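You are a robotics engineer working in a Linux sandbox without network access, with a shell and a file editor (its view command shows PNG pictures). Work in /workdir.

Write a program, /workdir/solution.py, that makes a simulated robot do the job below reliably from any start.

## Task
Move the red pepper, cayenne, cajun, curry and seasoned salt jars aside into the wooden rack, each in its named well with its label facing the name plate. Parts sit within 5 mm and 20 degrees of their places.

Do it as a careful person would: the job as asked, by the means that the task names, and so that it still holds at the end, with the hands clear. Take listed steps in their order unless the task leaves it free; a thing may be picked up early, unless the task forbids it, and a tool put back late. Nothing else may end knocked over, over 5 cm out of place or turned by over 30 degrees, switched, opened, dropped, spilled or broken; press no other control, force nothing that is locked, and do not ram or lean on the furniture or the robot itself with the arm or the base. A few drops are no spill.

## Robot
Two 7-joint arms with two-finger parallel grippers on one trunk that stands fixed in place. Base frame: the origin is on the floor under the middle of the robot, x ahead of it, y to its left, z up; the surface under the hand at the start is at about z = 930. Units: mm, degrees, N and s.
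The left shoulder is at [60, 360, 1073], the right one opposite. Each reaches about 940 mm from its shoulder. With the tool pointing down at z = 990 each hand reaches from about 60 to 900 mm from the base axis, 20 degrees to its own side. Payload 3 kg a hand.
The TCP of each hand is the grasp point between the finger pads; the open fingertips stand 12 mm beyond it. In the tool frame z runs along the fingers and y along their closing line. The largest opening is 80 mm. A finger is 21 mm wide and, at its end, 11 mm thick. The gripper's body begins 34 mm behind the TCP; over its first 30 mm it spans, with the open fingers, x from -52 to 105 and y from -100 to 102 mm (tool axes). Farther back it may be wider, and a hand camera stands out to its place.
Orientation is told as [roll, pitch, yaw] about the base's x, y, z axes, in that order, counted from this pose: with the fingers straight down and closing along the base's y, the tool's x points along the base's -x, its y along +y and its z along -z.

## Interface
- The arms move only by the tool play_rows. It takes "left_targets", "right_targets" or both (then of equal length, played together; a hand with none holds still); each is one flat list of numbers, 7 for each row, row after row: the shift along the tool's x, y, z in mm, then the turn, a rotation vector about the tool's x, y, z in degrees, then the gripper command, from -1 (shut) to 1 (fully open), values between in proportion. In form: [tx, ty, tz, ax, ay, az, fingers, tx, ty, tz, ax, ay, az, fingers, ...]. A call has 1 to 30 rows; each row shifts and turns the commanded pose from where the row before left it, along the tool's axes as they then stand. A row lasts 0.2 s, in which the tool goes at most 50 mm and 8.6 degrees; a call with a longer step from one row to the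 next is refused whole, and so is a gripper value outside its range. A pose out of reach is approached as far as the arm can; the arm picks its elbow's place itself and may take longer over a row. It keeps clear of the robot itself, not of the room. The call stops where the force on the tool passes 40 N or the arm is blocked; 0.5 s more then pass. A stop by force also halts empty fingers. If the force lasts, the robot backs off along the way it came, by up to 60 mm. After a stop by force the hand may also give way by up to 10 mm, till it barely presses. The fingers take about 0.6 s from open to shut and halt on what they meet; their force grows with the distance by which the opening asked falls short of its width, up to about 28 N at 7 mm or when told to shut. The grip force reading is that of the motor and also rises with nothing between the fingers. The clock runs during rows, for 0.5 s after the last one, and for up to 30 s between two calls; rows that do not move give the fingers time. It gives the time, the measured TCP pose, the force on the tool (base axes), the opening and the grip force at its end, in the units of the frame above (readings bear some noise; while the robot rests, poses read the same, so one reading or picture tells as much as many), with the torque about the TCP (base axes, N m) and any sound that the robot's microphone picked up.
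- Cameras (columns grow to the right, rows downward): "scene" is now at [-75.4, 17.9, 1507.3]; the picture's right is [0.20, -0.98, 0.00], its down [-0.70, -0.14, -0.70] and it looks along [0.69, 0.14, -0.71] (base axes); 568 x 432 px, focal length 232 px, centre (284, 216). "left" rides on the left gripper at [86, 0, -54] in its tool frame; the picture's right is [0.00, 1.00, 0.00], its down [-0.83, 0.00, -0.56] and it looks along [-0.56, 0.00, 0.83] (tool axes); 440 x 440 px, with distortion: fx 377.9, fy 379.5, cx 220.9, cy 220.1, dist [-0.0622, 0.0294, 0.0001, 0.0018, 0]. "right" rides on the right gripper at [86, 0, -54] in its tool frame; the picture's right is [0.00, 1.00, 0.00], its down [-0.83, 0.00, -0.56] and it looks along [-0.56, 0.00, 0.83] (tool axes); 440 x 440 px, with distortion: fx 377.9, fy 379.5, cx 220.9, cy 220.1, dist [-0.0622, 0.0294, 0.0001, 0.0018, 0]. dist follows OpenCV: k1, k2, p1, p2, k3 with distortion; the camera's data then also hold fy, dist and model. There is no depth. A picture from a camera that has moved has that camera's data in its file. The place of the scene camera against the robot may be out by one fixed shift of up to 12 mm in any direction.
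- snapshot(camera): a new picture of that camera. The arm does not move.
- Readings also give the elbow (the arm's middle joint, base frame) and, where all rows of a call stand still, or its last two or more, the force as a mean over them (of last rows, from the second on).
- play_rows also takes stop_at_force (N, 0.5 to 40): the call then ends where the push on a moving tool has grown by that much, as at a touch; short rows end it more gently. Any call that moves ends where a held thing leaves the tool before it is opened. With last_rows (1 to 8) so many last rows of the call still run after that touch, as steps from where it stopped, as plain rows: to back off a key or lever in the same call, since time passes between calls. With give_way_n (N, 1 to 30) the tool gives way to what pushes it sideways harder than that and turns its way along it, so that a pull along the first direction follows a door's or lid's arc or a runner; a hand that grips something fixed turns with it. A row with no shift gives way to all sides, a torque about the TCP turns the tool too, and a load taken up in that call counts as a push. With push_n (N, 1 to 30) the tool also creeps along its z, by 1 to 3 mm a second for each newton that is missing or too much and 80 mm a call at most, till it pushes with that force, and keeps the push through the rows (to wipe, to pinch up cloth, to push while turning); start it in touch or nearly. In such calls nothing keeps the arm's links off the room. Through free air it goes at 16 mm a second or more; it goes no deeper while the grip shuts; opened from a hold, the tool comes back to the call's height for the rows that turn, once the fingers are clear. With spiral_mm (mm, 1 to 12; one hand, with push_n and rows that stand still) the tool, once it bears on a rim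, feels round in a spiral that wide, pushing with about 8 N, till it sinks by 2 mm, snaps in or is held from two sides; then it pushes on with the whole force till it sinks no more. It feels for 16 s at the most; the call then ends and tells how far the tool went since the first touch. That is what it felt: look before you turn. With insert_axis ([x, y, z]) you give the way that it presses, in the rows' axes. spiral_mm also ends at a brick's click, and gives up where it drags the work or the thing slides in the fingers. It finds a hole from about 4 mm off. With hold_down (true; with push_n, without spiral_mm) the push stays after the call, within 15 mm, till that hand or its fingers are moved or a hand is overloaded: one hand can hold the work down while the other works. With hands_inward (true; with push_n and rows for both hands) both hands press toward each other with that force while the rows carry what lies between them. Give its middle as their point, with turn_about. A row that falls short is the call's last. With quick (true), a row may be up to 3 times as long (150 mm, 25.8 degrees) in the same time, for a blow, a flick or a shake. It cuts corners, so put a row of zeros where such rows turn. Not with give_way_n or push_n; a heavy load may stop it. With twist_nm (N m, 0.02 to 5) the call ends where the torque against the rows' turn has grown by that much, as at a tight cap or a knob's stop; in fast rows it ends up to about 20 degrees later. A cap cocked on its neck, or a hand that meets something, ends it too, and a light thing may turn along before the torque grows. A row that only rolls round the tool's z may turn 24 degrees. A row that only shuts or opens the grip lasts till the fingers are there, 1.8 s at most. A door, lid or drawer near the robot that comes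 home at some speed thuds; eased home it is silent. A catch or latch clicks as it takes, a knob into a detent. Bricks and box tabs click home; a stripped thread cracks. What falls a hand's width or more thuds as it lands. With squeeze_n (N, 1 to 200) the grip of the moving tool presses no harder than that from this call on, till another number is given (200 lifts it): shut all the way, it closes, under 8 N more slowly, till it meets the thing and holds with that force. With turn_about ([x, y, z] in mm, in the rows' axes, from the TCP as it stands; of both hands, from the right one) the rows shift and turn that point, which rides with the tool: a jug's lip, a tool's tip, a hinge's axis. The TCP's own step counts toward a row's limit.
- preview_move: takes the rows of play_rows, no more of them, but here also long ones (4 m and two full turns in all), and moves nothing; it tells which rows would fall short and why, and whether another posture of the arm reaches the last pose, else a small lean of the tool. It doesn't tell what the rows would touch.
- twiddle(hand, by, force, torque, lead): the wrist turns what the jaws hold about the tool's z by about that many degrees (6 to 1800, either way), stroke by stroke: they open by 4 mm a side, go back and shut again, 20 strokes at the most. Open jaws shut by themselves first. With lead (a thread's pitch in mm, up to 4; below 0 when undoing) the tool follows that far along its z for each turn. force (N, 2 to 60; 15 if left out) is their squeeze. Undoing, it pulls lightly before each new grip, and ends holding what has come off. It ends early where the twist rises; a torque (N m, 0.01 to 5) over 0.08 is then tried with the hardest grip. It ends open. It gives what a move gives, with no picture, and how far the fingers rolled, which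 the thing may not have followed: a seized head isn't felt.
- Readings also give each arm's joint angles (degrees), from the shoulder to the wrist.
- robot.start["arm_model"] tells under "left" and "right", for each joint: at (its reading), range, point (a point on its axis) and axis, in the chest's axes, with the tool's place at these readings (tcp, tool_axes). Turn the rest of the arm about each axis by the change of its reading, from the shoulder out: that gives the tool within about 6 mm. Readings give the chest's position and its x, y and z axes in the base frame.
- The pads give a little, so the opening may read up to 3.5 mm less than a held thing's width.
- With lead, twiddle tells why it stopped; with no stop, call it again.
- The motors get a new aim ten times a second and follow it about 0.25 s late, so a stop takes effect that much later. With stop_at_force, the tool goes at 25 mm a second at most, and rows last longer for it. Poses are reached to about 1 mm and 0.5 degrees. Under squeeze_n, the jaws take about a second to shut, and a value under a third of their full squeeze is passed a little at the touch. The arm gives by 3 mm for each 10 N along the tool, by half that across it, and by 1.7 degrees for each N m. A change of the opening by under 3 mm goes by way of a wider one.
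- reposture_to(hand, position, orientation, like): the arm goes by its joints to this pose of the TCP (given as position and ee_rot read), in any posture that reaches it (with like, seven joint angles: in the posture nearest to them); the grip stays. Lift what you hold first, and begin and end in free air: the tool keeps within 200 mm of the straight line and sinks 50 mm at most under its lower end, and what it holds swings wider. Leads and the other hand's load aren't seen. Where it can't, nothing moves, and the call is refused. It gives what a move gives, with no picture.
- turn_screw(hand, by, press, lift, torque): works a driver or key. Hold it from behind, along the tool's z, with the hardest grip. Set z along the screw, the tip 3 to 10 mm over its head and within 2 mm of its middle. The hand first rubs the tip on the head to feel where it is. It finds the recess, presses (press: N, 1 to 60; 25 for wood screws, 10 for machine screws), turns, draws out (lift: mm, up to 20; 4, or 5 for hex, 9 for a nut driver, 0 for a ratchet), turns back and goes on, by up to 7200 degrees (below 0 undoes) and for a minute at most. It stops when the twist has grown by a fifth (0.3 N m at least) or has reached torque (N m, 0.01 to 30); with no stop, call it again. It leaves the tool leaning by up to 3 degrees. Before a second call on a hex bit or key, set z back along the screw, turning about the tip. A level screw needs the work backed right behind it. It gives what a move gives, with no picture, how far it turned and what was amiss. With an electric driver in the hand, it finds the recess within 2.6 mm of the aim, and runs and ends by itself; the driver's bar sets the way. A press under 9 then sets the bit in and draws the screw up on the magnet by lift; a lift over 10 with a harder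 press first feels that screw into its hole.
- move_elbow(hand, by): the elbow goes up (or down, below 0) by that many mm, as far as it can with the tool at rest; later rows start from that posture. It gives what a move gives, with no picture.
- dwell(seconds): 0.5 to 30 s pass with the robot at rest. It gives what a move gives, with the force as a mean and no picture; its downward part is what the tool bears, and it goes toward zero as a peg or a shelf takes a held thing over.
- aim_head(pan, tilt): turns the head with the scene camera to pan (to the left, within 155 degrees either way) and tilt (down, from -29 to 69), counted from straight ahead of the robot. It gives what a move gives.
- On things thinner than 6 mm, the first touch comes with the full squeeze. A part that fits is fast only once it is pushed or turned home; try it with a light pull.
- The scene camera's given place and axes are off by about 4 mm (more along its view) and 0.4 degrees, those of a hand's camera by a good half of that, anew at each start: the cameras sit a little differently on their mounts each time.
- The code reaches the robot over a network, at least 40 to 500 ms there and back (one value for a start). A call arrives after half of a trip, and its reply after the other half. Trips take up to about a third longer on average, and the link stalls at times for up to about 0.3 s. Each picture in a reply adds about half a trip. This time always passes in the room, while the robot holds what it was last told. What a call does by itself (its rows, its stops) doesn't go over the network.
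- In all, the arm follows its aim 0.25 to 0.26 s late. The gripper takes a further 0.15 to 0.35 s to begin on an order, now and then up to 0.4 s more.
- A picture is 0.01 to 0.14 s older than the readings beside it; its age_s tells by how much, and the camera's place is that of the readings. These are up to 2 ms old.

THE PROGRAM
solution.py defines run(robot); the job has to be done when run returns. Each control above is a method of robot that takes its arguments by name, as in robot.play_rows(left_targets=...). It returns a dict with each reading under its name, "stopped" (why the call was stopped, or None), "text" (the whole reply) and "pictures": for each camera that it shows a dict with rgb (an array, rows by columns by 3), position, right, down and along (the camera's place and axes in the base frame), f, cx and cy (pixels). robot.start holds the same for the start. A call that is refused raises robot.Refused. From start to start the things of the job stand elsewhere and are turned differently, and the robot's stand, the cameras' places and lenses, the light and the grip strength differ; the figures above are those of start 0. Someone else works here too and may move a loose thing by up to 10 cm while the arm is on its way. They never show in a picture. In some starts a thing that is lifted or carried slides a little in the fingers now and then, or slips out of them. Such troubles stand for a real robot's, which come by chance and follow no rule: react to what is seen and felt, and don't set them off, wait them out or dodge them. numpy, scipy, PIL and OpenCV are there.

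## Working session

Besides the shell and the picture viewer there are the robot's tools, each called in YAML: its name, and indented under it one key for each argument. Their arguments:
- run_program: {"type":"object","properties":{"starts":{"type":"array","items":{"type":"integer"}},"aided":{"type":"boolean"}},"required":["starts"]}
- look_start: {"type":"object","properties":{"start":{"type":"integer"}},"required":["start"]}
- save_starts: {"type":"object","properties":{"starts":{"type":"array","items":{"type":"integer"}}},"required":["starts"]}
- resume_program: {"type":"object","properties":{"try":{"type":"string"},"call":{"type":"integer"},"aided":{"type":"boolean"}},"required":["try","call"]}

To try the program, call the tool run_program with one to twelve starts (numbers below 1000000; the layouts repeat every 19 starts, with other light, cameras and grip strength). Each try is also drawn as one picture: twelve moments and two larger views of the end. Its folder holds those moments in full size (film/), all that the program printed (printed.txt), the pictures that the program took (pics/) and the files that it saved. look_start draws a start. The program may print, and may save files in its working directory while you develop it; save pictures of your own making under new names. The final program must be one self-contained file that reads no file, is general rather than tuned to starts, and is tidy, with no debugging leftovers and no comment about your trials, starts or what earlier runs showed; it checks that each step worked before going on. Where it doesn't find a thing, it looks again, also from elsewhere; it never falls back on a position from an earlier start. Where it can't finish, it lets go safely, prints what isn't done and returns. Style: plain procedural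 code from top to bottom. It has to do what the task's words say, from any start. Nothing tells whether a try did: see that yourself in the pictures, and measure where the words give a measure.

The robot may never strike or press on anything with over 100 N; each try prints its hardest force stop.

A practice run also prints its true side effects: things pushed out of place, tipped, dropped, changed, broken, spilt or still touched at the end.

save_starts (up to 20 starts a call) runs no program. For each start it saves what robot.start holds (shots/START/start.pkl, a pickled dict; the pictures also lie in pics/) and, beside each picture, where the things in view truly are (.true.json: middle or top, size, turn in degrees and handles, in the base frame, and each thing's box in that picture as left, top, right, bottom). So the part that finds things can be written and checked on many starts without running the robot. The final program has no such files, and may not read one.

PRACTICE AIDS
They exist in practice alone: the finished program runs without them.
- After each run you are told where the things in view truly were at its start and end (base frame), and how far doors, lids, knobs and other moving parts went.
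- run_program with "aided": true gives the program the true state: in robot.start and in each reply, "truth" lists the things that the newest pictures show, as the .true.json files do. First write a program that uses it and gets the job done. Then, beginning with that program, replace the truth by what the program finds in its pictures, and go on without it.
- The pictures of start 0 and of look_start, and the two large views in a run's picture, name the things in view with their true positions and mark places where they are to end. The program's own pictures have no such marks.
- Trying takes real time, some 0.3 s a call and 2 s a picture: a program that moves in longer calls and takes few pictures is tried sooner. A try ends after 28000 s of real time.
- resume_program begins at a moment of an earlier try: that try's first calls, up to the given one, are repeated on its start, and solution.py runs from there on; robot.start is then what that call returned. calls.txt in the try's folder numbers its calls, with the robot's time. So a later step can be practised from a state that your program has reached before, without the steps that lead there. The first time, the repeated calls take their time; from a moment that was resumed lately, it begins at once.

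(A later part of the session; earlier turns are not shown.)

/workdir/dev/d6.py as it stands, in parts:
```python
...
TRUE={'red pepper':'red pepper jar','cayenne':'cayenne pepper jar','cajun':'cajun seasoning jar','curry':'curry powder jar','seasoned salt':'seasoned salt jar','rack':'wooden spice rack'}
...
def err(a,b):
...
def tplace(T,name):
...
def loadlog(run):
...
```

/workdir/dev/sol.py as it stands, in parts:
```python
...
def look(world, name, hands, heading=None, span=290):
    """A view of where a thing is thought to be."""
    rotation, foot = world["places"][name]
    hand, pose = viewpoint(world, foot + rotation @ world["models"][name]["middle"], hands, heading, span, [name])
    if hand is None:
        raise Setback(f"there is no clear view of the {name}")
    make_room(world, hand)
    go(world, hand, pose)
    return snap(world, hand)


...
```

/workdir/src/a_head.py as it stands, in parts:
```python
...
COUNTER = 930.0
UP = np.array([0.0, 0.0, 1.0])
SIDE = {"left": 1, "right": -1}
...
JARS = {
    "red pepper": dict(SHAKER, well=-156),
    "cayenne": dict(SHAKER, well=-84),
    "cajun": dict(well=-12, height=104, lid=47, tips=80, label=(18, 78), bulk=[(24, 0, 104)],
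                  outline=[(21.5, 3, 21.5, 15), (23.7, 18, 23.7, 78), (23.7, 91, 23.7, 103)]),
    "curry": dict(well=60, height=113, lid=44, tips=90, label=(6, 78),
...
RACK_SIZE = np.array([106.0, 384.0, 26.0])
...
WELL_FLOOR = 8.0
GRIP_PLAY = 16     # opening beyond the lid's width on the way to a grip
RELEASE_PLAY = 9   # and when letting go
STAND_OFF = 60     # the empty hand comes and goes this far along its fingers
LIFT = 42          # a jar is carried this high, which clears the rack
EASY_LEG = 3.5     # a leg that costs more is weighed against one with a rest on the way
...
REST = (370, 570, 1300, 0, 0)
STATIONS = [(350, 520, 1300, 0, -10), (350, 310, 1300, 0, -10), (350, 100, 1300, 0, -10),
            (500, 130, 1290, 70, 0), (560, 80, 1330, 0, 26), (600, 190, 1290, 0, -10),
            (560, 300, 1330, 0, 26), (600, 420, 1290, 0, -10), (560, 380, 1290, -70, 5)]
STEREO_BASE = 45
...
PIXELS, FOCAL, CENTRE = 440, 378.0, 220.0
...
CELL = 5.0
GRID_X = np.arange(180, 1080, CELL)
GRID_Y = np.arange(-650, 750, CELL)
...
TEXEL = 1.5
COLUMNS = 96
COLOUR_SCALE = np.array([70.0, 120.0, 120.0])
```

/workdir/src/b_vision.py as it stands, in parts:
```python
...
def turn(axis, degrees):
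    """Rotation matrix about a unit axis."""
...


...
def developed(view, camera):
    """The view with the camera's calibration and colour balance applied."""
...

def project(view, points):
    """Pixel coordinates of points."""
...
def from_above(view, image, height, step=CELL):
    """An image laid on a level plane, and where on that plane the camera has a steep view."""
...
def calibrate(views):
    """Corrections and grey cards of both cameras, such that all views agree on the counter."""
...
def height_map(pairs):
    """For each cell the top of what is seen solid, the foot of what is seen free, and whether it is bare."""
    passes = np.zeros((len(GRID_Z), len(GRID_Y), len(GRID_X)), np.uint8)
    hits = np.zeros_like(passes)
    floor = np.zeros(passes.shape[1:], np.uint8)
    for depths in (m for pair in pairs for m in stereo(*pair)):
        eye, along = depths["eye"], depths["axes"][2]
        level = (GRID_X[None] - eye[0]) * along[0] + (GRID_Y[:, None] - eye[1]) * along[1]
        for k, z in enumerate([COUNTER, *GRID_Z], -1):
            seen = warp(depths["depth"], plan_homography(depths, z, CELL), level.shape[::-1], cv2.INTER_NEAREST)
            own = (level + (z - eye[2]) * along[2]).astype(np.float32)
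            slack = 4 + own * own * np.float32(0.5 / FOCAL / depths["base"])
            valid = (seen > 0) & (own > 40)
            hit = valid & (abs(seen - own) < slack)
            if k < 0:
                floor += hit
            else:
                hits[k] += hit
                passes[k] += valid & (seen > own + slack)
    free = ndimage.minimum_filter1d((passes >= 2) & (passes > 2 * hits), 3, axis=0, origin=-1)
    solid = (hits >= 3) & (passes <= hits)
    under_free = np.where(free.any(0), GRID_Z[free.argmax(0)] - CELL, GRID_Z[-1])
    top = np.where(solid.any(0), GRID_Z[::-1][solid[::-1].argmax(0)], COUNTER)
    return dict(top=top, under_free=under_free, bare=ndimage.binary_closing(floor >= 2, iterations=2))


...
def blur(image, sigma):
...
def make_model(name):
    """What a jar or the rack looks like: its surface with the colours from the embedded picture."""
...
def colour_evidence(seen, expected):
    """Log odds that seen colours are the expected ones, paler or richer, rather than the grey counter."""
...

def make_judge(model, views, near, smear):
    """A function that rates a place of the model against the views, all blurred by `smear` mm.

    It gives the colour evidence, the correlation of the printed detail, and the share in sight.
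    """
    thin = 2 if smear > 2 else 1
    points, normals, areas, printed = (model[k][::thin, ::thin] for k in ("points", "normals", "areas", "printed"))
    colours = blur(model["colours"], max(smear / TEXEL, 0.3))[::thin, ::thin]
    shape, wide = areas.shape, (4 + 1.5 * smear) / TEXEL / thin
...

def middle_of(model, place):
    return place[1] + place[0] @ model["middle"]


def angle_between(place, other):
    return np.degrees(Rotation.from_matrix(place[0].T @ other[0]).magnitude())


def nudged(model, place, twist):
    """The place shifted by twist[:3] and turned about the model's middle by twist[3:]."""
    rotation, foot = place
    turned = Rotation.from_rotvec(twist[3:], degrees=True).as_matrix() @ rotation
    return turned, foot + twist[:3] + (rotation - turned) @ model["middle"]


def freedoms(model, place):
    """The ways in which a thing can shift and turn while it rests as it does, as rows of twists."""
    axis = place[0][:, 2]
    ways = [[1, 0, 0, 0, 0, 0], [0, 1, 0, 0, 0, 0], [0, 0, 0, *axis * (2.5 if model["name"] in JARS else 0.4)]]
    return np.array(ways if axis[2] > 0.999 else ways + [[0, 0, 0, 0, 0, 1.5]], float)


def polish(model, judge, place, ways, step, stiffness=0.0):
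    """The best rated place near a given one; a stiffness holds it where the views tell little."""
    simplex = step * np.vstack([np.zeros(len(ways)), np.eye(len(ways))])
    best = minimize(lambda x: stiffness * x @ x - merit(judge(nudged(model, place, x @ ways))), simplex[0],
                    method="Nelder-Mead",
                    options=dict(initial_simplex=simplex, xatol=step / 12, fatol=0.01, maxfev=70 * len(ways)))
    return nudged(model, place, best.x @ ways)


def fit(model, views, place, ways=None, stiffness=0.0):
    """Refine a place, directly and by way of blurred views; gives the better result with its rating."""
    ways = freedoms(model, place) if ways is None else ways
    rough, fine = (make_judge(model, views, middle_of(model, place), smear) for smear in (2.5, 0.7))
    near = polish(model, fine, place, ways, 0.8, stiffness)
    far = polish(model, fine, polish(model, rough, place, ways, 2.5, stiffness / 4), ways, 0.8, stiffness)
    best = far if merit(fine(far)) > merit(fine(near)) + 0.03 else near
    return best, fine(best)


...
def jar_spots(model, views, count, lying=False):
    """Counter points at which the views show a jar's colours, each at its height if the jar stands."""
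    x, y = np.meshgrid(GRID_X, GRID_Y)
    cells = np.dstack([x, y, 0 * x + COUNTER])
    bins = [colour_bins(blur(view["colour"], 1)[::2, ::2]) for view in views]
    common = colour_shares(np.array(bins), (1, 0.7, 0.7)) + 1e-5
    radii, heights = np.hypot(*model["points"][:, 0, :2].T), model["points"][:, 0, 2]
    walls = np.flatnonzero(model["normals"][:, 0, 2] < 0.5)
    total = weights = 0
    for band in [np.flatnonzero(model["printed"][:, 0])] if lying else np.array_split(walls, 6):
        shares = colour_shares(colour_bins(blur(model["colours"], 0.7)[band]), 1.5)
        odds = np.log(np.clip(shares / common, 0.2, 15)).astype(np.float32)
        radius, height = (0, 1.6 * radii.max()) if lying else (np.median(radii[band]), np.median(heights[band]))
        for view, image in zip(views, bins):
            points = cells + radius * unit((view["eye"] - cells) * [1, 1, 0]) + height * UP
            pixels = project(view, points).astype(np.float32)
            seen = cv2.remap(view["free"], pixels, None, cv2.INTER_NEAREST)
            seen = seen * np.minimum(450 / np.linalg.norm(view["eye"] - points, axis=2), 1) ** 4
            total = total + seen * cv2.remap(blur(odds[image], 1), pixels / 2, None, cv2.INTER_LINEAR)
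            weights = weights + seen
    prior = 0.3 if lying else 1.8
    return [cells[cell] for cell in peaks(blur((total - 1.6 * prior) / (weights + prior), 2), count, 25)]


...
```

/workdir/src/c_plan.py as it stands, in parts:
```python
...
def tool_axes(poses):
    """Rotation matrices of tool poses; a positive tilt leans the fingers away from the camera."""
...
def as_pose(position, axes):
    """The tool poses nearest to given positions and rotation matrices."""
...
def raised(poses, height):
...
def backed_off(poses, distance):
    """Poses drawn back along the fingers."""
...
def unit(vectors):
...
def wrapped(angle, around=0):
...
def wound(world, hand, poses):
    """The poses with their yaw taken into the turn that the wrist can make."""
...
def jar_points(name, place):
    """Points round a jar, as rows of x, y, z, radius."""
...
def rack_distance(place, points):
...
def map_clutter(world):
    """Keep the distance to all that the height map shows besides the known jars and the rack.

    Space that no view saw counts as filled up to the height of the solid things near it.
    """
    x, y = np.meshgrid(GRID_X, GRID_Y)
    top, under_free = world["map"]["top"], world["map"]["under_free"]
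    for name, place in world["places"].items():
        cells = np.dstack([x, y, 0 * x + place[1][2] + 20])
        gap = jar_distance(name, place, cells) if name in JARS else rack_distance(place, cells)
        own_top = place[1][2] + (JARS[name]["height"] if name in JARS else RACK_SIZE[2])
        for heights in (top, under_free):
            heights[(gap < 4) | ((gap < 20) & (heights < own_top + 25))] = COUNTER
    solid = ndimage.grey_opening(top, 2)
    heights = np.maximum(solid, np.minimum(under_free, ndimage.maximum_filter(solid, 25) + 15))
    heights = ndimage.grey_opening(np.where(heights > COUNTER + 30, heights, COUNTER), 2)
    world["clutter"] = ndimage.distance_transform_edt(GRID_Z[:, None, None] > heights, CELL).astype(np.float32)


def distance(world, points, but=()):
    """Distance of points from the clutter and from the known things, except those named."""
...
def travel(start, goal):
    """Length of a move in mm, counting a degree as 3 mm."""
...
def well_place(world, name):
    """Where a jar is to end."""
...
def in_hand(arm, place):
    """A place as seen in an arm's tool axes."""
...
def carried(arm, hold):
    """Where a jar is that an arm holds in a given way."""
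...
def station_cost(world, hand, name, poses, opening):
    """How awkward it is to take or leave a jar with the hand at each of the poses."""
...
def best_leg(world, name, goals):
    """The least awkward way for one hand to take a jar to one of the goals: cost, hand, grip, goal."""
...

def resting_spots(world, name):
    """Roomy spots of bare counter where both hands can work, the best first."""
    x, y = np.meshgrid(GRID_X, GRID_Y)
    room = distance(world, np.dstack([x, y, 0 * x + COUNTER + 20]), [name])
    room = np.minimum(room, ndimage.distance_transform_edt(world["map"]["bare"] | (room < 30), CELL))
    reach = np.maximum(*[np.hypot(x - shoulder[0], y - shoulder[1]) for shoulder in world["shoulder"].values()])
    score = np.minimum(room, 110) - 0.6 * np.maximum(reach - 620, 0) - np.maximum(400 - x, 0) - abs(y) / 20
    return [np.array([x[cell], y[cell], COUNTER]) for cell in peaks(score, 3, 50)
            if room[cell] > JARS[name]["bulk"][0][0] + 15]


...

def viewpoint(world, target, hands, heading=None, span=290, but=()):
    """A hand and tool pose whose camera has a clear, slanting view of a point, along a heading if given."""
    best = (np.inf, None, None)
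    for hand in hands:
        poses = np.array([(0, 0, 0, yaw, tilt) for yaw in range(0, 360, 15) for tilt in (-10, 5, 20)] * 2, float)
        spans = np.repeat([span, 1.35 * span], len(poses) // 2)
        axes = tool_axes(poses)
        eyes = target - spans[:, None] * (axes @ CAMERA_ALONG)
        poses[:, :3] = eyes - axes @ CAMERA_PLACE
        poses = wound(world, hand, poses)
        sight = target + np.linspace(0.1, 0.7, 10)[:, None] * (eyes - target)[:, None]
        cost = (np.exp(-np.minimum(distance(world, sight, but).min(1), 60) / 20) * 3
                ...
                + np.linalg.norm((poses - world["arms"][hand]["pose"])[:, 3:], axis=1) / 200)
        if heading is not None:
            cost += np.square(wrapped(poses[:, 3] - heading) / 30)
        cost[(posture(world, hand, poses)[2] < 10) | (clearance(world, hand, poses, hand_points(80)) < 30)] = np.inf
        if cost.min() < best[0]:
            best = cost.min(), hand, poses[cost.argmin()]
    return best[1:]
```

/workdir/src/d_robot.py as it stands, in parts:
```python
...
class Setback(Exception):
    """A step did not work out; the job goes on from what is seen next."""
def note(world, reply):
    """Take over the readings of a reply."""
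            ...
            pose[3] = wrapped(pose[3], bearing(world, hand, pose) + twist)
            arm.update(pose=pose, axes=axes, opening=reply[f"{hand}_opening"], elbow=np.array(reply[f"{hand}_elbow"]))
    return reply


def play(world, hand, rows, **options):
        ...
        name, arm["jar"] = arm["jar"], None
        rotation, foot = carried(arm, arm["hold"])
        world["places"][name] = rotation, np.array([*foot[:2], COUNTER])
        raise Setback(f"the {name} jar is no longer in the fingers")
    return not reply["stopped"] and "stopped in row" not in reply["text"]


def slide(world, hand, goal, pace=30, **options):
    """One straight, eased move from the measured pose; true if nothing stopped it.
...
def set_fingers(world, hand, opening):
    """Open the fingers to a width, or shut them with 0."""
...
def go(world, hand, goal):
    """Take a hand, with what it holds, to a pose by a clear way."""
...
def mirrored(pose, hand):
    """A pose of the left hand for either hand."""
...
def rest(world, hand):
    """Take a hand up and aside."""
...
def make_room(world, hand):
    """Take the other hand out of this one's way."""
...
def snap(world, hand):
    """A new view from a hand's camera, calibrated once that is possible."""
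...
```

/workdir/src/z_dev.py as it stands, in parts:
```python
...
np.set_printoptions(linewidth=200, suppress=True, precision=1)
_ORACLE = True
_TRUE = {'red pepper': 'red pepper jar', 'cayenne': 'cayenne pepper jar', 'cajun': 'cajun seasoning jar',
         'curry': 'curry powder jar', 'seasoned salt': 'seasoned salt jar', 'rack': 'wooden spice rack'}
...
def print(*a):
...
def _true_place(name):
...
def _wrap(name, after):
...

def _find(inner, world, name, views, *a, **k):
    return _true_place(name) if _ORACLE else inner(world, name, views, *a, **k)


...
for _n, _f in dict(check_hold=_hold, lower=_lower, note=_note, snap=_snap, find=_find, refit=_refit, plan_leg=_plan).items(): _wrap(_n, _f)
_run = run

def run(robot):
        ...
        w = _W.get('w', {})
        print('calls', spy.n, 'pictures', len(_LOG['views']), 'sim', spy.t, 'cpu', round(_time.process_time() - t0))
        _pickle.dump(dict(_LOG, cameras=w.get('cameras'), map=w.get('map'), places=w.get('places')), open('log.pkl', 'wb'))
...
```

View /workdir/dev/t.png

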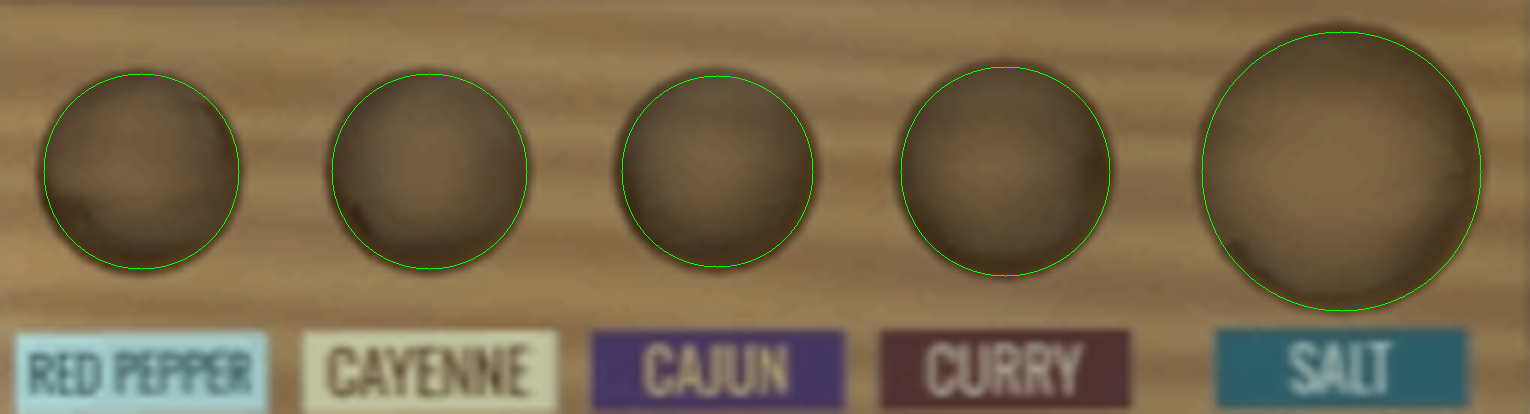

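```bash
cd /workdir && export OMP_NUM_THREADS=1 OPENBLAS_NUM_THREADS=1; cp -r src src_v1; python3 - <<'E'
s=open('src/b_vision.py').read()
s=s[:s.index("def make_judge")]
s+='''def middle_of(model, place):
    return place[1] + place[0] @ model["middle"]


def make_judge(model, views, near, smear):
    """A function that rates places of the model close to `near` against views blurred by `smear` mm.

    It gives the colour evidence, the correlation of the printed detail, and the area in sight.
    """
    thin = 2 if smear > 2 else 1
    points, normals, areas, printed = (model[k][::thin, ::thin] for k in ("points", "normals", "areas", "printed"))
    if abs(near[1][2] - COUNTER - WELL_FLOOR) < 3:
        areas = areas * (points[..., 2] > RACK_SIZE[2] - WELL_FLOOR + 3)
    colours = blur(model["colours"], max(smear / TEXEL, 0.3))[::thin, ::thin]
    shape, wide = areas.shape, (4 + 1.5 * smear) / TEXEL / thin
    points, normals = points.reshape(-1, 3), normals.reshape(-1, 3)
    emphasis = np.float32([1, 2, 2])
    images = []
    for view in views:
        scale = FOCAL / np.linalg.norm(view["eye"] - middle_of(model, near))
        image = blur(view["colour"], max(np.hypot(smear, 0.5) * scale, 0.5))
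        images.append((np.dstack([image, view["free"].astype(np.float32)]), min(scale, 1.5)))

    def judge(place):
        rotation, foot = place
        sums = np.zeros(6)
        for view, (image, scale) in zip(views, images):
            axes = (view["axes"] @ rotation).T.astype(np.float32)
            rays = points @ axes + (view["axes"] @ (foot - view["eye"])).astype(np.float32)
            facing = -np.einsum("ij,ij->i", rays, normals @ axes) / np.sqrt(np.einsum("ij,ij->i", rays, rays))
            pixels = rays[:, :2] / np.maximum(rays[:, 2:], 1) * FOCAL + CENTRE
            sample = cv2.remap(image, pixels.reshape(*shape, 2), None, cv2.INTER_LINEAR)
            shown = areas * np.maximum(facing.reshape(shape) - 0.1, 0) * (sample[..., 3] > 0.99)
            weight, seen = shown * np.float32(scale ** 2), sample[..., :3].copy()
            gain = (weight * (seen[..., 0] - colours[..., 0])).sum() / (weight.sum() + 1)
            evidence = colour_evidence(seen, colours + np.float32([np.clip(gain, -0.35, 0.35), 0, 0]))
            inked = (weight * printed)[..., None]
            spread = blur(inked, wide)[..., None] + 1e-6
            a, b = ((c - blur(c * inked, wide) / spread) * emphasis for c in (seen, colours))
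            sums += [(weight * evidence).sum(), (inked * a * b).sum(), (inked * a * a).sum(),
                     (inked * b * b).sum(), weight.sum(), shown.sum() * thin ** 2]
        evidence, correlation = sums[0] / (sums[4] + 1), sums[1] / np.sqrt(sums[2] * sums[3] + 1e-6)
        return (evidence / 3 + correlation) * min(1, sums[5] / 700)

    return judge


def angle_between(place, other):
    return np.degrees(Rotation.from_matrix(place[0].T @ other[0]).magnitude())


def alike(place, other, shift, degrees):
    return np.linalg.norm(place[1] - other[1]) < shift and angle_between(place, other) < degrees


def nudged(model, place, twist):
    """The place shifted by twist[:3] and turned about the model's middle by twist[3:]."""
    rotation, foot = place
    turned = Rotation.from_rotvec(twist[3:], degrees=True).as_matrix() @ rotation
    return turned, foot + twist[:3] + (rotation - turned) @ model["middle"]


def freedoms(model, place, loose=False):
    """The ways in which a thing can shift and turn, as rows of twists: three if it stands, else six."""
    x, y, axis = place[0].T
    ways = [[1, 0, 0, 0, 0, 0], [0, 1, 0, 0, 0, 0], [0, 0, 0, *axis * (2.5 if model["name"] in JARS else 0.4)]]
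    if loose or axis[2] < 0.9999:
        ways += [[0, 0, 1, 0, 0, 0], [0, 0, 0, *1.5 * x], [0, 0, 0, *1.5 * y]]
    return np.array(ways, float)


def polish(model, judge, place, ways, step, stiffness=0.0):
    """The best rated place near a given one; a stiffness holds it where the views tell little."""
    simplex = step * np.vstack([np.zeros(len(ways)), np.eye(len(ways))])
    best = minimize(lambda x: stiffness * x @ x - judge(nudged(model, place, x @ ways)), simplex[0],
                    method="Nelder-Mead",
                    options=dict(initial_simplex=simplex, xatol=step / 12, fatol=0.01, maxfev=70 * len(ways)))
    return nudged(model, place, best.x @ ways)


def spun(place, step=15):
    """A jar's place at every turn about its axis."""
    return [(place[0] @ turn(UP, spin), place[1]) for spin in range(0, 360, step)]


def best_spin(model, views, place):
    """The place at which a jar's label fits best, and the lead of its rating over other turns."""
    rough, fine = (make_judge(model, views, place, smear) for smear in (1.5, 0.7))
    guesses = spun(place, 3)
    ratings = np.array([rough(guess) for guess in guesses])
    tops = np.flatnonzero(ratings == ndimage.maximum_filter1d(ratings, 9, mode="wrap"))
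    fits = [polish(model, fine, guesses[k], freedoms(model, place)[:3], 0.8)
            for k in tops[np.argsort(-ratings[tops])[:4]]]
    best = max(fits, key=fine)
    return best, fine(best) - max([fine(rival) for rival in fits if angle_between(rival, best) > 8], default=0)


def upright(place):
    """The place stood up on the counter, a well's floor or the rack's top, whichever is nearest."""
    levels = COUNTER + np.array([0, WELL_FLOOR, RACK_SIZE[2]])
    rotation = Rotation.align_vectors([UP], [place[0][:, 2]])[0].as_matrix() @ place[0]
    return rotation, np.array([*place[1][:2], levels[abs(levels - place[1][2]).argmin()]])


def sharpened(model, views, place):
    """The exact place of a thing near a rough one, with its rating and its lead over other turns.

    A jar counts as standing unless a leaning or lying one fits clearly better.
    """
    rough, fine = (make_judge(model, views, place, smear) for smear in (2.5, 0.7))
    place, lead = polish(model, rough, place, freedoms(model, place), 2.5), 1
    if model["name"] in JARS:
        place, lead = best_spin(model, views, place)
        loose = place
        for judge, step in ((rough, 2.5), (fine, 0.8)):
            loose = polish(model, judge, loose, freedoms(model, loose, True), step)
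        stood = [polish(model, fine, guess, freedoms(model, guess), 0.8) for guess in map(upright, (place, loose))]
        place = max(stood, key=fine)
        if fine(loose) > fine(place) + 0.12:
            place, lead = best_spin(model, views, loose)
    place = polish(model, fine, place, freedoms(model, place), 0.8)
    return dict(place=place, rating=fine(place), lead=lead)


def best_views(views, point, count):
    """The nearest views that show a point, one from each standpoint."""
    chosen = []
    for view in sorted(views, key=lambda v: np.linalg.norm(v["eye"] - point)):
        column, row = np.rint(project(view, point)).astype(int)
        shown = 15 < column < PIXELS - 15 and 15 < row < PIXELS - 15
        if shown and all(np.linalg.norm(view["eye"] - other["eye"]) > 60 for other in chosen):
            chosen.append(view)
    return chosen[:count]


def best_of(model, views, groups):
    """Fit the likeliest of each group of guesses about one spot; the best convincing fit, or None."""
    rough = []
    for guesses in groups:
        near = best_views(views, middle_of(model, guesses[0]), 3)
        if near:
            judge = make_judge(model, near, guesses[0], 4)
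            guesses = sorted(guesses, key=judge, reverse=True)[:60]
            shift = polish(model, judge, guesses[0], freedoms(model, guesses[0])[:2], 6)[1] - guesses[0][1]
            guesses = sorted([(rotation, foot + shift) for rotation, foot in guesses], key=judge, reverse=True)
            place = max([polish(model, judge, guess, freedoms(model, guess), 4) for guess in guesses[:2]], key=judge)
            rough.append((judge(place), place, near))
    rough.sort(key=lambda entry: -entry[0])
    fits = [sharpened(model, near, place) for rating, place, near in rough[:2] if rating > 0.6]
    return max([fit for fit in fits if fit["rating"] > CONVINCING], key=lambda fit: fit["rating"], default=None)


def level_grid(height):
    """The cells of the grid as points at a height."""
    x, y = np.meshgrid(GRID_X, GRID_Y)
    return np.dstack([x, y, 0 * x + height])


def peaks(score, count, apart):
    """The cells of the highest local maxima of a map."""
    rows, columns = np.nonzero(score == ndimage.maximum_filter(score, int(2 * apart / CELL) + 1))
    order = np.argsort(-score[rows, columns])[:count]
    return [(rows[k], columns[k]) for k in order]


def rack_spots(model, views):
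    """Rough places at which the views, laid on the level of the rack's top, show its colours."""
    layers = [from_above(view, view["colour"], COUNTER + RACK_SIZE[2]) for view in views]
    plan = sum(image * seen[..., None] for image, seen in layers) / (sum(s for _, s in layers)[..., None] + 1e-3)
    emphasis, half = np.float32([0.25, 1, 1]), 40
    plan = np.pad(plan.astype(np.float32) * emphasis, ((half, half), (half, half), (0, 0)))
    top = blur(model["colours"], 1.5) * emphasis
    yaws, scores = np.arange(0, 360, 3), []
    for yaw in yaws:
        linear = turn(UP, -yaw)[1::-1, :2] * CELL / TEXEL
        affine = np.column_stack([linear, (np.array(top.shape[1::-1]) - 1) / 2 - linear @ [half, half]])
        template, mask = (cv2.warpAffine(image, affine, (2 * half + 1,) * 2, flags=cv2.WARP_INVERSE_MAP)
                          for image in (top, np.ones(top.shape[:2], np.float32)))
        scores.append(2 * cv2.matchTemplate(plan, template, cv2.TM_CCORR) / mask.sum()
                      - cv2.matchTemplate(np.square(plan).sum(2), mask, cv2.TM_CCORR) / mask.sum())
    best = np.argmax(scores, 0)
    return [(turn(UP, yaws[best[cell]]), level_grid(COUNTER)[cell]) for cell in peaks(np.max(scores, 0), 2, 40)]


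def colour_bins(colours):
    """Index of each colour in a coarse colour cube."""
    cube = np.clip(np.rint(colours / [0.2, 0.04, 0.04]).astype(int) + 24, 0, 47)
    return cube @ [48 * 48, 48, 1]


def colour_shares(bins, spread):
    counts = np.bincount(bins.ravel(), minlength=48 ** 3).reshape(48, 48, 48) / bins.size
    return ndimage.gaussian_filter(counts, spread).ravel()


def jar_spots(model, views, level, allowed, lying=False):
    """Points on a level at which the views show a jar's colours, each at its height if the jar stands."""
    cells = level_grid(level)
    bins = [colour_bins(blur(view["colour"], 1)[::2, ::2]) for view in views]
    common = colour_shares(np.array(bins), (1, 0.7, 0.7)) + 1e-5
    radii, heights = np.hypot(*model["points"][:, 0, :2].T), model["points"][:, 0, 2]
    walls = np.flatnonzero(model["normals"][:, 0, 2] < 0.5)
    total = weights = 0
    for band in [np.flatnonzero(model["printed"][:, 0])] if lying else np.array_split(walls, 6):
        shares = colour_shares(colour_bins(blur(model["colours"], 0.7)[band]), 1.5)
        odds = np.log(np.clip(shares / common, 0.2, 15)).astype(np.float32)
        radius, height = (0, 1.6 * radii.max()) if lying else (np.median(radii[band]), np.median(heights[band]))
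        for view, image in zip(views, bins):
            points = cells + radius * unit((view["eye"] - cells) * [1, 1, 0]) + height * UP
            pixels = project(view, points).astype(np.float32)
            seen = cv2.remap(view["free"], pixels, None, cv2.INTER_NEAREST)
            seen = seen * np.minimum(450 / np.linalg.norm(view["eye"] - points, axis=2), 1) ** 4
            total = total + seen * cv2.remap(blur(odds[image], 1), pixels / 2, None, cv2.INTER_LINEAR)
            weights = weights + seen
    prior = 0.3 if lying else 1.8
    score = np.where(allowed, blur((total - 1.6 * prior) / (weights + prior), 2), -9)
    return [cells[cell] for cell in peaks(score, 4, 25)]


def fallen(model, middle, tilts):
    """Guesses for a jar that leans or lies with its middle at a point."""
    rotations = [turn(UP, heading) @ turn([0, 1, 0], tilt) @ turn(UP, spin)
                 for tilt in tilts for heading in range(0, 360, 20) for spin in range(0, 360, 30)]
    return [(rotation, middle - rotation @ model["middle"]) for rotation in rotations]
'''
s=s.replace("    It gives the colour evidence, the correlation of the printed detail, and the area in sight.\n","    The rating adds the evidence of the colours to the correlation of the printed detail.\n")
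open('src/b_vision.py','w').write(s)

s=open('src/a_head.py').read()
s=s.replace("COLOUR_SCALE = np.array([70.0, 120.0, 120.0])\n","COLOUR_SCALE = np.array([70.0, 120.0, 120.0])\nCONVINCING = 0.75  # the least rating that shows a thing to be there\n")
open('src/a_head.py','w').write(s)

s=open('src/c_plan.py').read()
s=s.replace('''    x, y = np.meshgrid(GRID_X, GRID_Y)
    top, under_free''','''    top, under_free''')
s=s.replace("cells = np.dstack([x, y, 0 * x + place[1][2] + 20])","cells = level_grid(place[1][2] + 20)")
old=s[s.index("def resting_spots"):s.index("def viewpoint")]
new='''def resting_places(world, name):
    """Places for a jar on roomy spots of bare counter where both hands can work."""
    cells = level_grid(COUNTER)
    x, y = cells[..., 0], cells[..., 1]
    room = distance(world, cells + 20 * UP, [name])
    room = np.minimum(room, ndimage.distance_transform_edt(world["map"]["bare"] | (room < 30), CELL))
    reach = np.maximum(*[np.hypot(x - shoulder[0], y - shoulder[1]) for shoulder in world["shoulder"].values()])
    score = np.minimum(room, 110) - 0.6 * np.maximum(reach - 620, 0) - np.maximum(400 - x, 0) - abs(y) / 20
    return [place for cell in peaks(score, 3, 50) if room[cell] > JARS[name]["bulk"][0][0] + 15
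            for place in spun((np.eye(3), cells[cell]), 90)]


def plan_leg(world, name, rested):
    """The cost, hand, grip and goal of a jar's next leg: to its well, or first to a spot on the counter."""
    direct = best_leg(world, name, [well_place(world, name)])
    if direct[0] < (EASY_LEG if not rested else np.inf):
        return direct
    detour = best_leg(world, name, resting_places(world, name))
    return direct if direct[0] < detour[0] + 1.5 else detour


'''
s=s.replace(old,new)
s=s.replace('''def viewpoint(world, target, hands, heading=None, span=290, but=()):
    """A hand and tool pose whose camera has a clear, slanting view of a point, along a heading if given."""''','''def viewpoint(world, target, hands, span, headings, but):
    """A hand and tool pose whose camera has a clear, slanting view of a point, across earlier headings."""''')
s=s.replace('''        if heading is not None:
            cost += np.square(wrapped(poses[:, 3] - heading) / 30)
''','''        for heading in headings:
            apart = wrapped(poses[:, 3] - heading)
            cost += np.square(np.cos(np.radians(apart))) + 2 * np.exp(-np.square(apart / 40))
''')
open('src/c_plan.py','w').write(s)

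s=open('src/d_robot.py').read()
s=s.replace('''elbow=np.array(reply[f"{hand}_elbow"]))
''','''elbow=np.array(reply[f"{hand}_elbow"]))
            if arm["jar"]:
                world["places"][arm["jar"]] = carried(arm, arm["hold"])
''')
s=s.replace('''        rotation, foot = carried(arm, arm["hold"])
        world["places"][name] = rotation, np.array([*foot[:2], COUNTER])
''','''        rotation, foot = world["places"][name]
        world["places"][name] = upright((rotation, np.array([*foot[:2], COUNTER])))
''')
open('src/d_robot.py','w').write(s)
E
cat > src/e_job.py <<'E'


# ---------------------------------------------------------------- looking

def unhidden(world, name, view):
    """The view without what other jars take up in front of a thing."""
    ranges = {other: np.linalg.norm((place[1] - view["eye"])[:2]) for other, place in world["places"].items()}
    free = view["free"].copy()
    for other in JARS.keys() & ranges.keys():
        points = jar_points(other, world["places"][other])[:, :3]
        ahead = ((points - view["eye"]) @ view["axes"][2]).min() > 20
        if ahead and (name == "rack" or ranges[other] < ranges.get(name, 0)):
            outline = cv2.convexHull(np.rint(project(view, points)).astype(np.int32))
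            cv2.polylines(cv2.fillConvexPoly(free, outline, 0), [outline], True, 0, 7)
    return dict(view, free=free)


def guesses_for(world, name, views):
    """Sets of guesses at a thing's place, the likelier kinds first."""
    model, last = world["models"][name], world["places"].get(name)
    if last:
        yield [spun(last) if name in JARS else [last]]
    if name == "rack":
        yield [[place] for place in rack_spots(model, views)]
        return
    top, radius = COUNTER + RACK_SIZE[2], JARS[name]["bulk"][0][0]
    on_rack = rack_distance(world["places"]["rack"], level_grid(top)) < 15
    yield [spun((np.eye(3), spot)) for spot in jar_spots(model, views, COUNTER, ~on_rack)]
    yield [fallen(model, spot + radius * UP, [90]) for spot in jar_spots(model, views, COUNTER, ~on_rack, True)]
    yield ([spun(well_place(world, other)) for other in JARS]
           + [spun((np.eye(3), spot)) for spot in jar_spots(model, views, top, on_rack)])
    yield [fallen(model, spot + radius * UP, [30, 60, 90]) for spot in jar_spots(model, views, top, on_rack, True)]


def find(world, name, views):
    """Search views for a thing and take over its place; the fit, or None."""
    views = [unhidden(world, name, view) for view in views]
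    for groups in guesses_for(world, name, views):
        fit = best_of(world["models"][name], views, groups)
        if fit:
            settle(world, name, fit["place"])
            return fit
    return None


def settle(world, name, place):
    """Take over a thing's place; jars that stand in the rack go with it."""
    places = world["places"]
    if name == "rack" and name in places:
        rotation = place[0] @ places[name][0].T
        for jar in [jar for jar in JARS if seated(world, jar)]:
            places[jar] = rotation @ places[jar][0], place[1] + rotation @ (places[jar][1] - places[name][1])
    places[name] = place


def seated(world, name):
    """Whether a jar was last seen in its well with its label to the name plate."""
    return name in world["places"] and alike(world["places"][name], well_place(world, name), 4, 10)


def confirm(world, name, view):
    """Whether a view shows a thing where it is thought to be; if so, take over its slight shift."""
    model, place = world["models"][name], world["places"][name]
    judge = make_judge(model, [unhidden(world, name, view)], place, 0.7)
    seen = polish(model, judge, place, freedoms(model, place)[:2], 1.5, 0.003)
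    there = judge(seen) > CONVINCING and alike(seen, place, 4, 1)
    if there:
        settle(world, name, seen)
    return there


def sweep(world, offsets):
    """Views from all survey stations of both hands, at each of some sideways offsets."""
    views = []
    for hand in SIDE:
        for station in STATIONS:
            pose = mirrored(station, hand)
            for offset in offsets:
                reach(world, hand, pose - [*tool_axes(pose)[:, 1] * offset * SIDE[hand], 0, 0], 40)
                views.append(snap(world, hand))
        reach(world, hand, mirrored(REST, hand), 40)
    return views


def survey(world):
    """Calibrate the cameras, find the rack and the jars, and map the rest."""
    for hand, arm in world["arms"].items():
        reach(world, hand, raised(arm["pose"], REST[2] - arm["pose"][2]), 40)
        reach(world, hand, mirrored(REST, hand), 40)
    views = sweep(world, (0, STEREO_BASE))
    world["cameras"] = calibrate(views[::2])
    views = [developed(view, world["cameras"][view["hand"]]) for view in views]
    world["map"] = height_map(zip(views[::2], views[1::2]))
    if not find(world, "rack", views[::2]):
        map_clutter(world)
        locate(world, "rack", list(SIDE))
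    for name in JARS:
        find(world, name, views[::2])
    map_clutter(world)


def look(world, name, hands, span, headings):
    """A view of where a thing is thought to be, from another side than the headings used so far."""
    target = middle_of(world["models"][name], world["places"][name])
    hand, pose = viewpoint(world, target, hands, span, headings, [name])
    if hand is None:
        raise Setback(f"there is no clear view of the {name}")
    make_room(world, hand)
    go(world, hand, pose)
    headings.append(pose[3])
    return snap(world, hand)


def locate(world, name, hands):
    """Look at a thing, from other sides and all over the counter if need be, till a view bears out its place."""
    views, headings, fit = [], [], True
    for attempt in range(9):
        before = world["places"].get(name)
        swept = before is None or (attempt % 4 == 3 and not fit)
        if swept:
            for hand in SIDE:
                rest(world, hand)
            views = sweep(world, [STEREO_BASE * (attempt % 3 - 1)])
        else:
            views = views[-1:] + [look(world, name, hands, 290 if fit and name in JARS else 400, headings)]
        fit = find(world, name, views)
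        if fit and not swept and fit["lead"] > 0.1 and alike(fit["place"], before, 3, 5):
            return
        if fit:
            map_clutter(world)
        elif swept and attempt > 1:
            break
    raise Setback(f"the {name} is not to be found")


def check_hold(world, hand):
    """See whether the held jar has slid or swung between the pads, and take that over; gives the view."""
    arm, view = world["arms"][hand], snap(world, hand)
    model, place = world["models"][arm["jar"]], carried(arm, arm["hold"])
    x, y, z = arm["axes"].T
    swing = np.cross(y, middle_of(model, place) - arm["pose"][:3]) * np.pi / 180
    ways = np.array([[*x, 0, 0, 0], [*z, 0, 0, 0], [*swing, *y], [0, 0, 0, *place[0][:, 2]]])
    rough, fine = (make_judge(model, [view], (place[0], place[1] + UP * 0), smear) for smear in (2.5, 0.7))
    guesses = [nudged(model, place, [aside, down, degrees, 0] @ ways)
               for aside in (-6, 0, 6) for down in range(-4, 20, 4) for degrees in range(-32, 33, 4)]
    starts = [place, polish(model, rough, max(guesses, key=rough), ways, 2.5, 0.001)]
    near, far = (polish(model, fine, start, ways, 0.8, 0.003) for start in starts)
    slid = far if fine(far) > fine(near) + 0.08 else near
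    if fine(slid) > max(CONVINCING, fine(place) + 0.05):
        arm["hold"], world["places"][arm["jar"]] = in_hand(arm, slid), slid
    return view


# ---------------------------------------------------------------- handling the jars

def follow(world, hand, name, grip):
    """Look at a jar that is about to be gripped; the grip, shifted as far as the jar is seen to be."""
    before = world["places"][name][1]
    if not confirm(world, name, snap(world, hand)):
        raise Setback(f"the {name} jar is not where it was")
    return grip + [*(world["places"][name][1] - before), 0, 0]


def pick_up(world, hand, name, grip):
    """Grip a jar by its lid and lift it."""
    arm = world["arms"][hand]
    make_room(world, hand)
    set_fingers(world, hand, JARS[name]["lid"] + GRIP_PLAY)
    go(world, hand, backed_off(grip, STAND_OFF))
    grip = follow(world, hand, name, grip)
    arm["low"] = True
    reach(world, hand, grip, 10, 1.5, stop_at_force=5)
    follow(world, hand, name, grip)
    set_fingers(world, hand, 0)
    if abs(arm["opening"] - JARS[name]["lid"]) > 4:
        raise Setback(f"the fingers did not close on the {name} jar")
    confirm(world, name, snap(world, hand))
    arm["jar"], arm["hold"] = name, in_hand(arm, world["places"][name])
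    reach(world, hand, raised(arm["pose"], LIFT), 15)
    check_hold(world, hand)


def over(world, hand, goal, height):
    """The pose that puts the held jar at a height over a goal."""
    arm = world["arms"][hand]
    rotation = goal[0] @ carried(arm, arm["hold"])[0].T
    pose = wound(world, hand, as_pose(goal[1], rotation @ arm["axes"]))
    pose[:3] = goal[1] + height * UP - tool_axes(pose) @ arm["hold"][1]
    return pose


def shifted_to(arm, foot):
    """The pose that brings the held jar's foot to a point by a shift alone."""
    return arm["pose"] + [*(foot - carried(arm, arm["hold"])[1]), 0, 0]


def draw_back(world, hand):
    """Open the fingers a little, take the hand clear of what it worked on, and open them fully."""
    arm = world["arms"][hand]
    arm["jar"] = None
    if arm["grip"] == -1 and arm["opening"] > 5:
        set_fingers(world, hand, min(arm["opening"] + RELEASE_PLAY, 80))
    reach(world, hand, backed_off(arm["pose"], STAND_OFF), 15)
    arm["low"] = False
    set_fingers(world, hand, 80)


def lower(world, hand, foot):
    """Lower the held jar by touch; true if its foot got all the way down to a point."""
    arm = world["arms"][hand]
    for force in (5, 10):
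        slide(world, hand, shifted_to(arm, foot - 6 * UP), 4, stop_at_force=force)
        short = (carried(arm, arm["hold"])[1] - foot)[2]
        if short < 3 or short > RACK_SIZE[2] - WELL_FLOOR - 3:
            break
    return short < 3


def put_down(world, hand, goal):
    """Carry the held jar to a goal, lower it until it stands, and let go.

    If it meets a well's rim, it is lifted, looked at afresh and tried a little to each side.
    """
    arm = world["arms"][hand]
    name, hover = arm["jar"], COUNTER + LIFT - goal[1][2]
    go(world, hand, over(world, hand, goal, hover))
    for aside in 2.5 * np.array([[0, 0, 0], [0, 0, 0], [1, 0, 0], [-1, 0, 0], [0, 1, 0], [0, -1, 0]]):
        view = check_hold(world, hand)
        if goal[1][2] > COUNTER:
            if not confirm(world, "rack", view):
                raise Setback("the rack is not where it was")
            goal = well_place(world, name)
        if travel(arm["pose"], over(world, hand, goal, hover)) > 5:
            go(world, hand, over(world, hand, goal, hover))
        reach(world, hand, shifted_to(arm, goal[1] + aside + (hover - 10) * UP), 10, 0.5, stop_at_force=5)
        if lower(world, hand, goal[1] + aside):
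            world["places"][name] = upright(world["places"][name])
            return draw_back(world, hand)
        reach(world, hand, shifted_to(arm, goal[1] + aside + hover * UP), 10)
    raise Setback(f"the {name} jar does not go down")


def recover(world):
    """Stand a jar that is still held on the counter, and take the hands clear."""
    for hand, arm in world["arms"].items():
        if arm["jar"]:
            goals = resting_places(world, arm["jar"])
            poses = np.reshape([over(world, hand, goal, 0) for goal in goals], (-1, 5))
            costs = station_cost(world, hand, arm["jar"], poses, arm["opening"] + RELEASE_PLAY)
            if not np.isfinite(costs).any():
                raise Setback(f"there is no room to set the {arm['jar']} jar down")
            put_down(world, hand, goals[costs.argmin()])
        if arm["low"]:
            draw_back(world, hand)
        if arm["grip"] < 1:
            set_fingers(world, hand, 80)


def move_jar(world, name, limit):
    """Take a jar to its well leg by leg, afresh after each setback, unless a leg would cost over a limit."""
    rested = False
    for _ in range(6):
        try:
            recover(world)
            planned = name in world["places"] and plan_leg(world, name, rested)[1]
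            hands = sorted(SIDE, key=lambda hand: hand != planned)
            locate(world, "rack", hands)
            locate(world, name, hands)
            if seated(world, name):
                return
            cost, hand, grip, goal = plan_leg(world, name, rested)
            if not cost < limit:
                return
            pick_up(world, hand, name, grip)
            put_down(world, hand, goal)
            if confirm(world, name, snap(world, hand)) and seated(world, name):
                return
            rested = True
        except Setback as setback:
            print(f"{name}: {setback}")


def inspect(world):
    """Look at the rack and at each jar once more; the names of the jars that are not in place."""
    recover(world)
    locate(world, "rack", list(SIDE))
    undone = []
    for name in JARS:
        try:
            locate(world, name, list(SIDE))
        except Setback as setback:
            print(setback)
            world["places"].pop(name, None)
        if not seated(world, name):
            undone.append(name)
    return undone


def run(robot):
    world = dict(robot=robot, cameras=None, places={}, models={name: make_model(name) for name in ("rack", *JARS)},
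                 arms={hand: dict(grip=1.0, jar=None, low=False) for hand in SIDE},
                 shoulder={hand: np.add(robot.start["chest position"], robot.start["arm_model"][hand]["point"][0])
                           for hand in SIDE})
    note(world, robot.start)
    survey(world)
    undone = list(JARS)
    for _ in range(3):
        for limit in (EASY_LEG, np.inf):
            for name in undone:
                if not seated(world, name):
                    move_jar(world, name, limit)
        undone = inspect(world)
        if not undone:
            break
    for hand in SIDE:
        rest(world, hand)
    print("Not in place: " + ", ".join(undone) if undone else "All five jars are in their wells.")
E
python3 - <<'E'
s=open('/workdir/src/z_dev.py').read()
a=s.index("def _find("); b=s.index("_run = run")
s=s[:a]+'''def _err(name, place):
    true = _true_place(name) if _T else None
    if true is None: return np.zeros(6)
    return np.r_[place[1] - true[1], Rotation.from_matrix(place[0] @ true[0].T).as_rotvec(degrees=True)]


def _find(inner, world, name, views):
    t = _time.process_time(); r = inner(world, name, views); t = _time.process_time() - t
    if r is None: print('find', name, len(views), 'NONE', f'{t:.0f}s')
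    else:
        e = _err(name, r['place']); odd = abs(e[:3]).max() > 2.2 or abs(e[3:]).max() > 4 or r['rating'] < 0.95 or r['lead'] < .1 or r['place'][0][2, 2] < .9999
        print('find' + ' ODD' * bool(odd), name, len(views), f"{r['rating']:.2f} lead {r['lead']:.2f}", e, f'{t:.0f}s', r['place'][1] if odd else '')
    return r


def _confirm(inner, world, name, view):
    r = inner(world, name, view); e = _err(name, world['places'][name])
    rating = make_judge(world['models'][name], [unhidden(world, name, view)], world['places'][name], .7)(world['places'][name])
    odd = not r or rating < 0.95 or abs(e[:3]).max() > 2.2 or abs(e[3:]).max() > 4
    print('confirm' + ' ODD' * bool(odd), name, r, f'{rating:.2f}', e)
    return r


def _plan(inner, world, name, rested):
    r = inner(world, name, rested)
    print('plan', name, f'{r[0]:.1f}', r[1], r[2], None if r[3] is None else r[3][1])
    return r


def _hold(inner, world, hand):
    arm = world['arms'][hand]; old = carried(arm, arm['hold'])
    r = inner(world, hand); new = carried(arm, arm['hold']); e = _err(arm['jar'], new)
    changed = np.linalg.norm(new[1] - old[1]) > 0
    print('hold' + ' ODD' * bool(changed or abs(e[:3]).max() > 2.2 or abs(e[3:]).max() > 4), arm['jar'], *(['CHANGED from', _err(arm['jar'], old), 'to'] if changed else []), e)
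    return r


def _lower(inner, world, hand, foot):
    r = inner(world, hand, foot); arm = world['arms'][hand]
    print('lowered' + ' ODD' * (not r), r, carried(arm, arm['hold'])[1] - foot)
    return r


for _n, _f in dict(check_hold=_hold, lower=_lower, note=_note, snap=_snap, find=_find, confirm=_confirm, plan_leg=_plan).items(): _wrap(_n, _f)
'''+s[b:]
s=s.replace("_ORACLE = True\n","")
s=s.replace("print('calls', spy.n,","""if _T and 'rack' in w.get('places', {}): print('END', *[_err(n, well_place(dict(places=dict(rack=_true_place('rack'))), n))[[0, 1, 2, 5]] for n in JARS])
        print('calls', spy.n,""")
open('/workdir/src/z_dev.py','w').write(s)
E
python3 dev/build.py dev; cat > dev/f7.py <<'E'
from d6 import *
cv2.setNumThreads(1)
M={n:make_model(n) for n in TRUE}
for run in sys.argv[1:]:
    V,L=loadlog(run); S=[v for v in V if v['raw']]; T={n:tplace(S[-1]['truth'],n) for n in TRUE}; S=S[::2]
    W=dict(models=M,places={})
    for n in ('rack',*JARS):
        t=time.time(); f=find(W,n,S); print(run[-2:],n,f'{time.time()-t:.0f}s',None if f is None else (f"{f['rating']:.2f} {f['lead']:.2f}",err(f['place'],T[n])),flush=True)
E
cd dev;  (python3 f7.py 009_start4{4,7} > a.txt 2>&1 & python3 f7.py 009_start4{8,9} >b.txt 2>&1; wait); cat a.txt b.txt
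```

```text
44 rack 6s ('1.62 1.00', array([0.38, 0.9 , 0.  , 0.  , 0.  , 0.13]))
44 red pepper 4s ('1.53 0.62', array([ 0.64,  0.53,  0.  , -0.  , -0.  ,  0.32]))
44 cayenne 10s ('1.51 0.30', array([-0.41,  0.75,  0.  ,  0.  ,  0.  ,  0.64]))
44 cajun 4s ('1.13 0.58', array([-0.33,  0.91,  0.  ,  0.  ,  0.  ,  0.39]))
44 curry 10s ('1.25 0.44', array([0.07, 0.9 , 0.  , 0.  , 0.  , 1.29]))
44 seasoned salt 3s ('1.37 0.14', array([-0.65,  0.84,  0.  , -0.  ,  0.  ,  0.13]))
47 rack 5s ('1.67 1.00', array([0.12, 0.12, 0.  , 0.  , 0.  , 0.19]))
47 red pepper 5s ('1.38 0.36', array([-0.09, -0.16,  0.  ,  0.  ,  0.  ,  0.03]))
47 cayenne 10s ('1.44 0.09', array([ 0.71, -0.49,  0.  ,  0.  ,  0.  , -0.66]))
47 cajun 5s ('1.29 0.49', array([-0.23, -0.11,  0.  ,  0.  ,  0.  ,  0.46]))
47 curry 7s ('1.29 0.27', array([ 0.29, -0.08,  0.  ,  0.  ,  0.  ,  0.07]))
47 seasoned salt 5s ('1.45 0.13', array([ 0.02, -0.66,  0.  ,  0.  ,  0.  , -0.11]))
48 rack 6s ('1.66 1.00', array([-0.35, -0.77,  0.  ,  0.  ,  0.  , -0.68]))
48 red pepper 5s ('1.31 0.39', array([ 0.78, -0.29,  0.  ,  0.  ,  0.  ,  0.13]))
48 cayenne 6s ('1.33 0.41', array([ 0.14, -0.61,  0.  ,  0.  ,  0.  , -0.37]))
48 cajun 4s ('1.33 0.24', array([ 0.76, -0.56,  0.  ,  0.  , -0.  , -0.24]))
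48 curry 5s ('1.26 0.52', array([ 0.68, -1.49,  0.  ,  0.  ,  0.  , -0.84]))
48 seasoned salt 4s ('1.56 0.22', array([ 0.29, -0.98,  0.  ,  0.  ,  0.  , -0.1 ]))
49 rack 5s ('1.59 1.00', array([ 0.63,  0.72,  0.  ,  0.  ,  0.  , -0.4 ]))
49 red pepper 4s ('1.40 0.47', array([-0.15,  0.99,  0.  ,  0.  ,  0.  ,  0.29]))
49 cayenne 8s ('1.28 0.23', array([ 0.43,  0.2 ,  0.  ,  0.  ,  0.  , -0.82]))
49 cajun 8s ('1.13 0.39', array([-0.55, -0.02,  0.  ,  0.  ,  0.  , -0.65]))
49 curry 7s ('0.87 0.43', array([ 1.02,  0.09,  0.  ,  0.  ,  0.  , -1.29]))
49 seasoned salt 5s ('1.46 0.23', array([0.04, 0.75, 0.  , 0.  , 0.  , 0.16]))
```

```bash
cd /workdir && sed -i 's/(place\[0\], place\[1\] + UP \* 0)/place/' src/e_job.py && python3 dev/build.py dev && cat > dev/odd.sh <<'E'
for d in /workdir/runs/$1*; do echo "== $(basename $d)"; grep -v -E '^\[#[0-9]+\] +(find [a-z]|confirm [a-z]|hold [a-z]|lowered True|plan |move_elbow)' $d/log.txt | cut -c1-230; done
E
```

```text
(no output)
```

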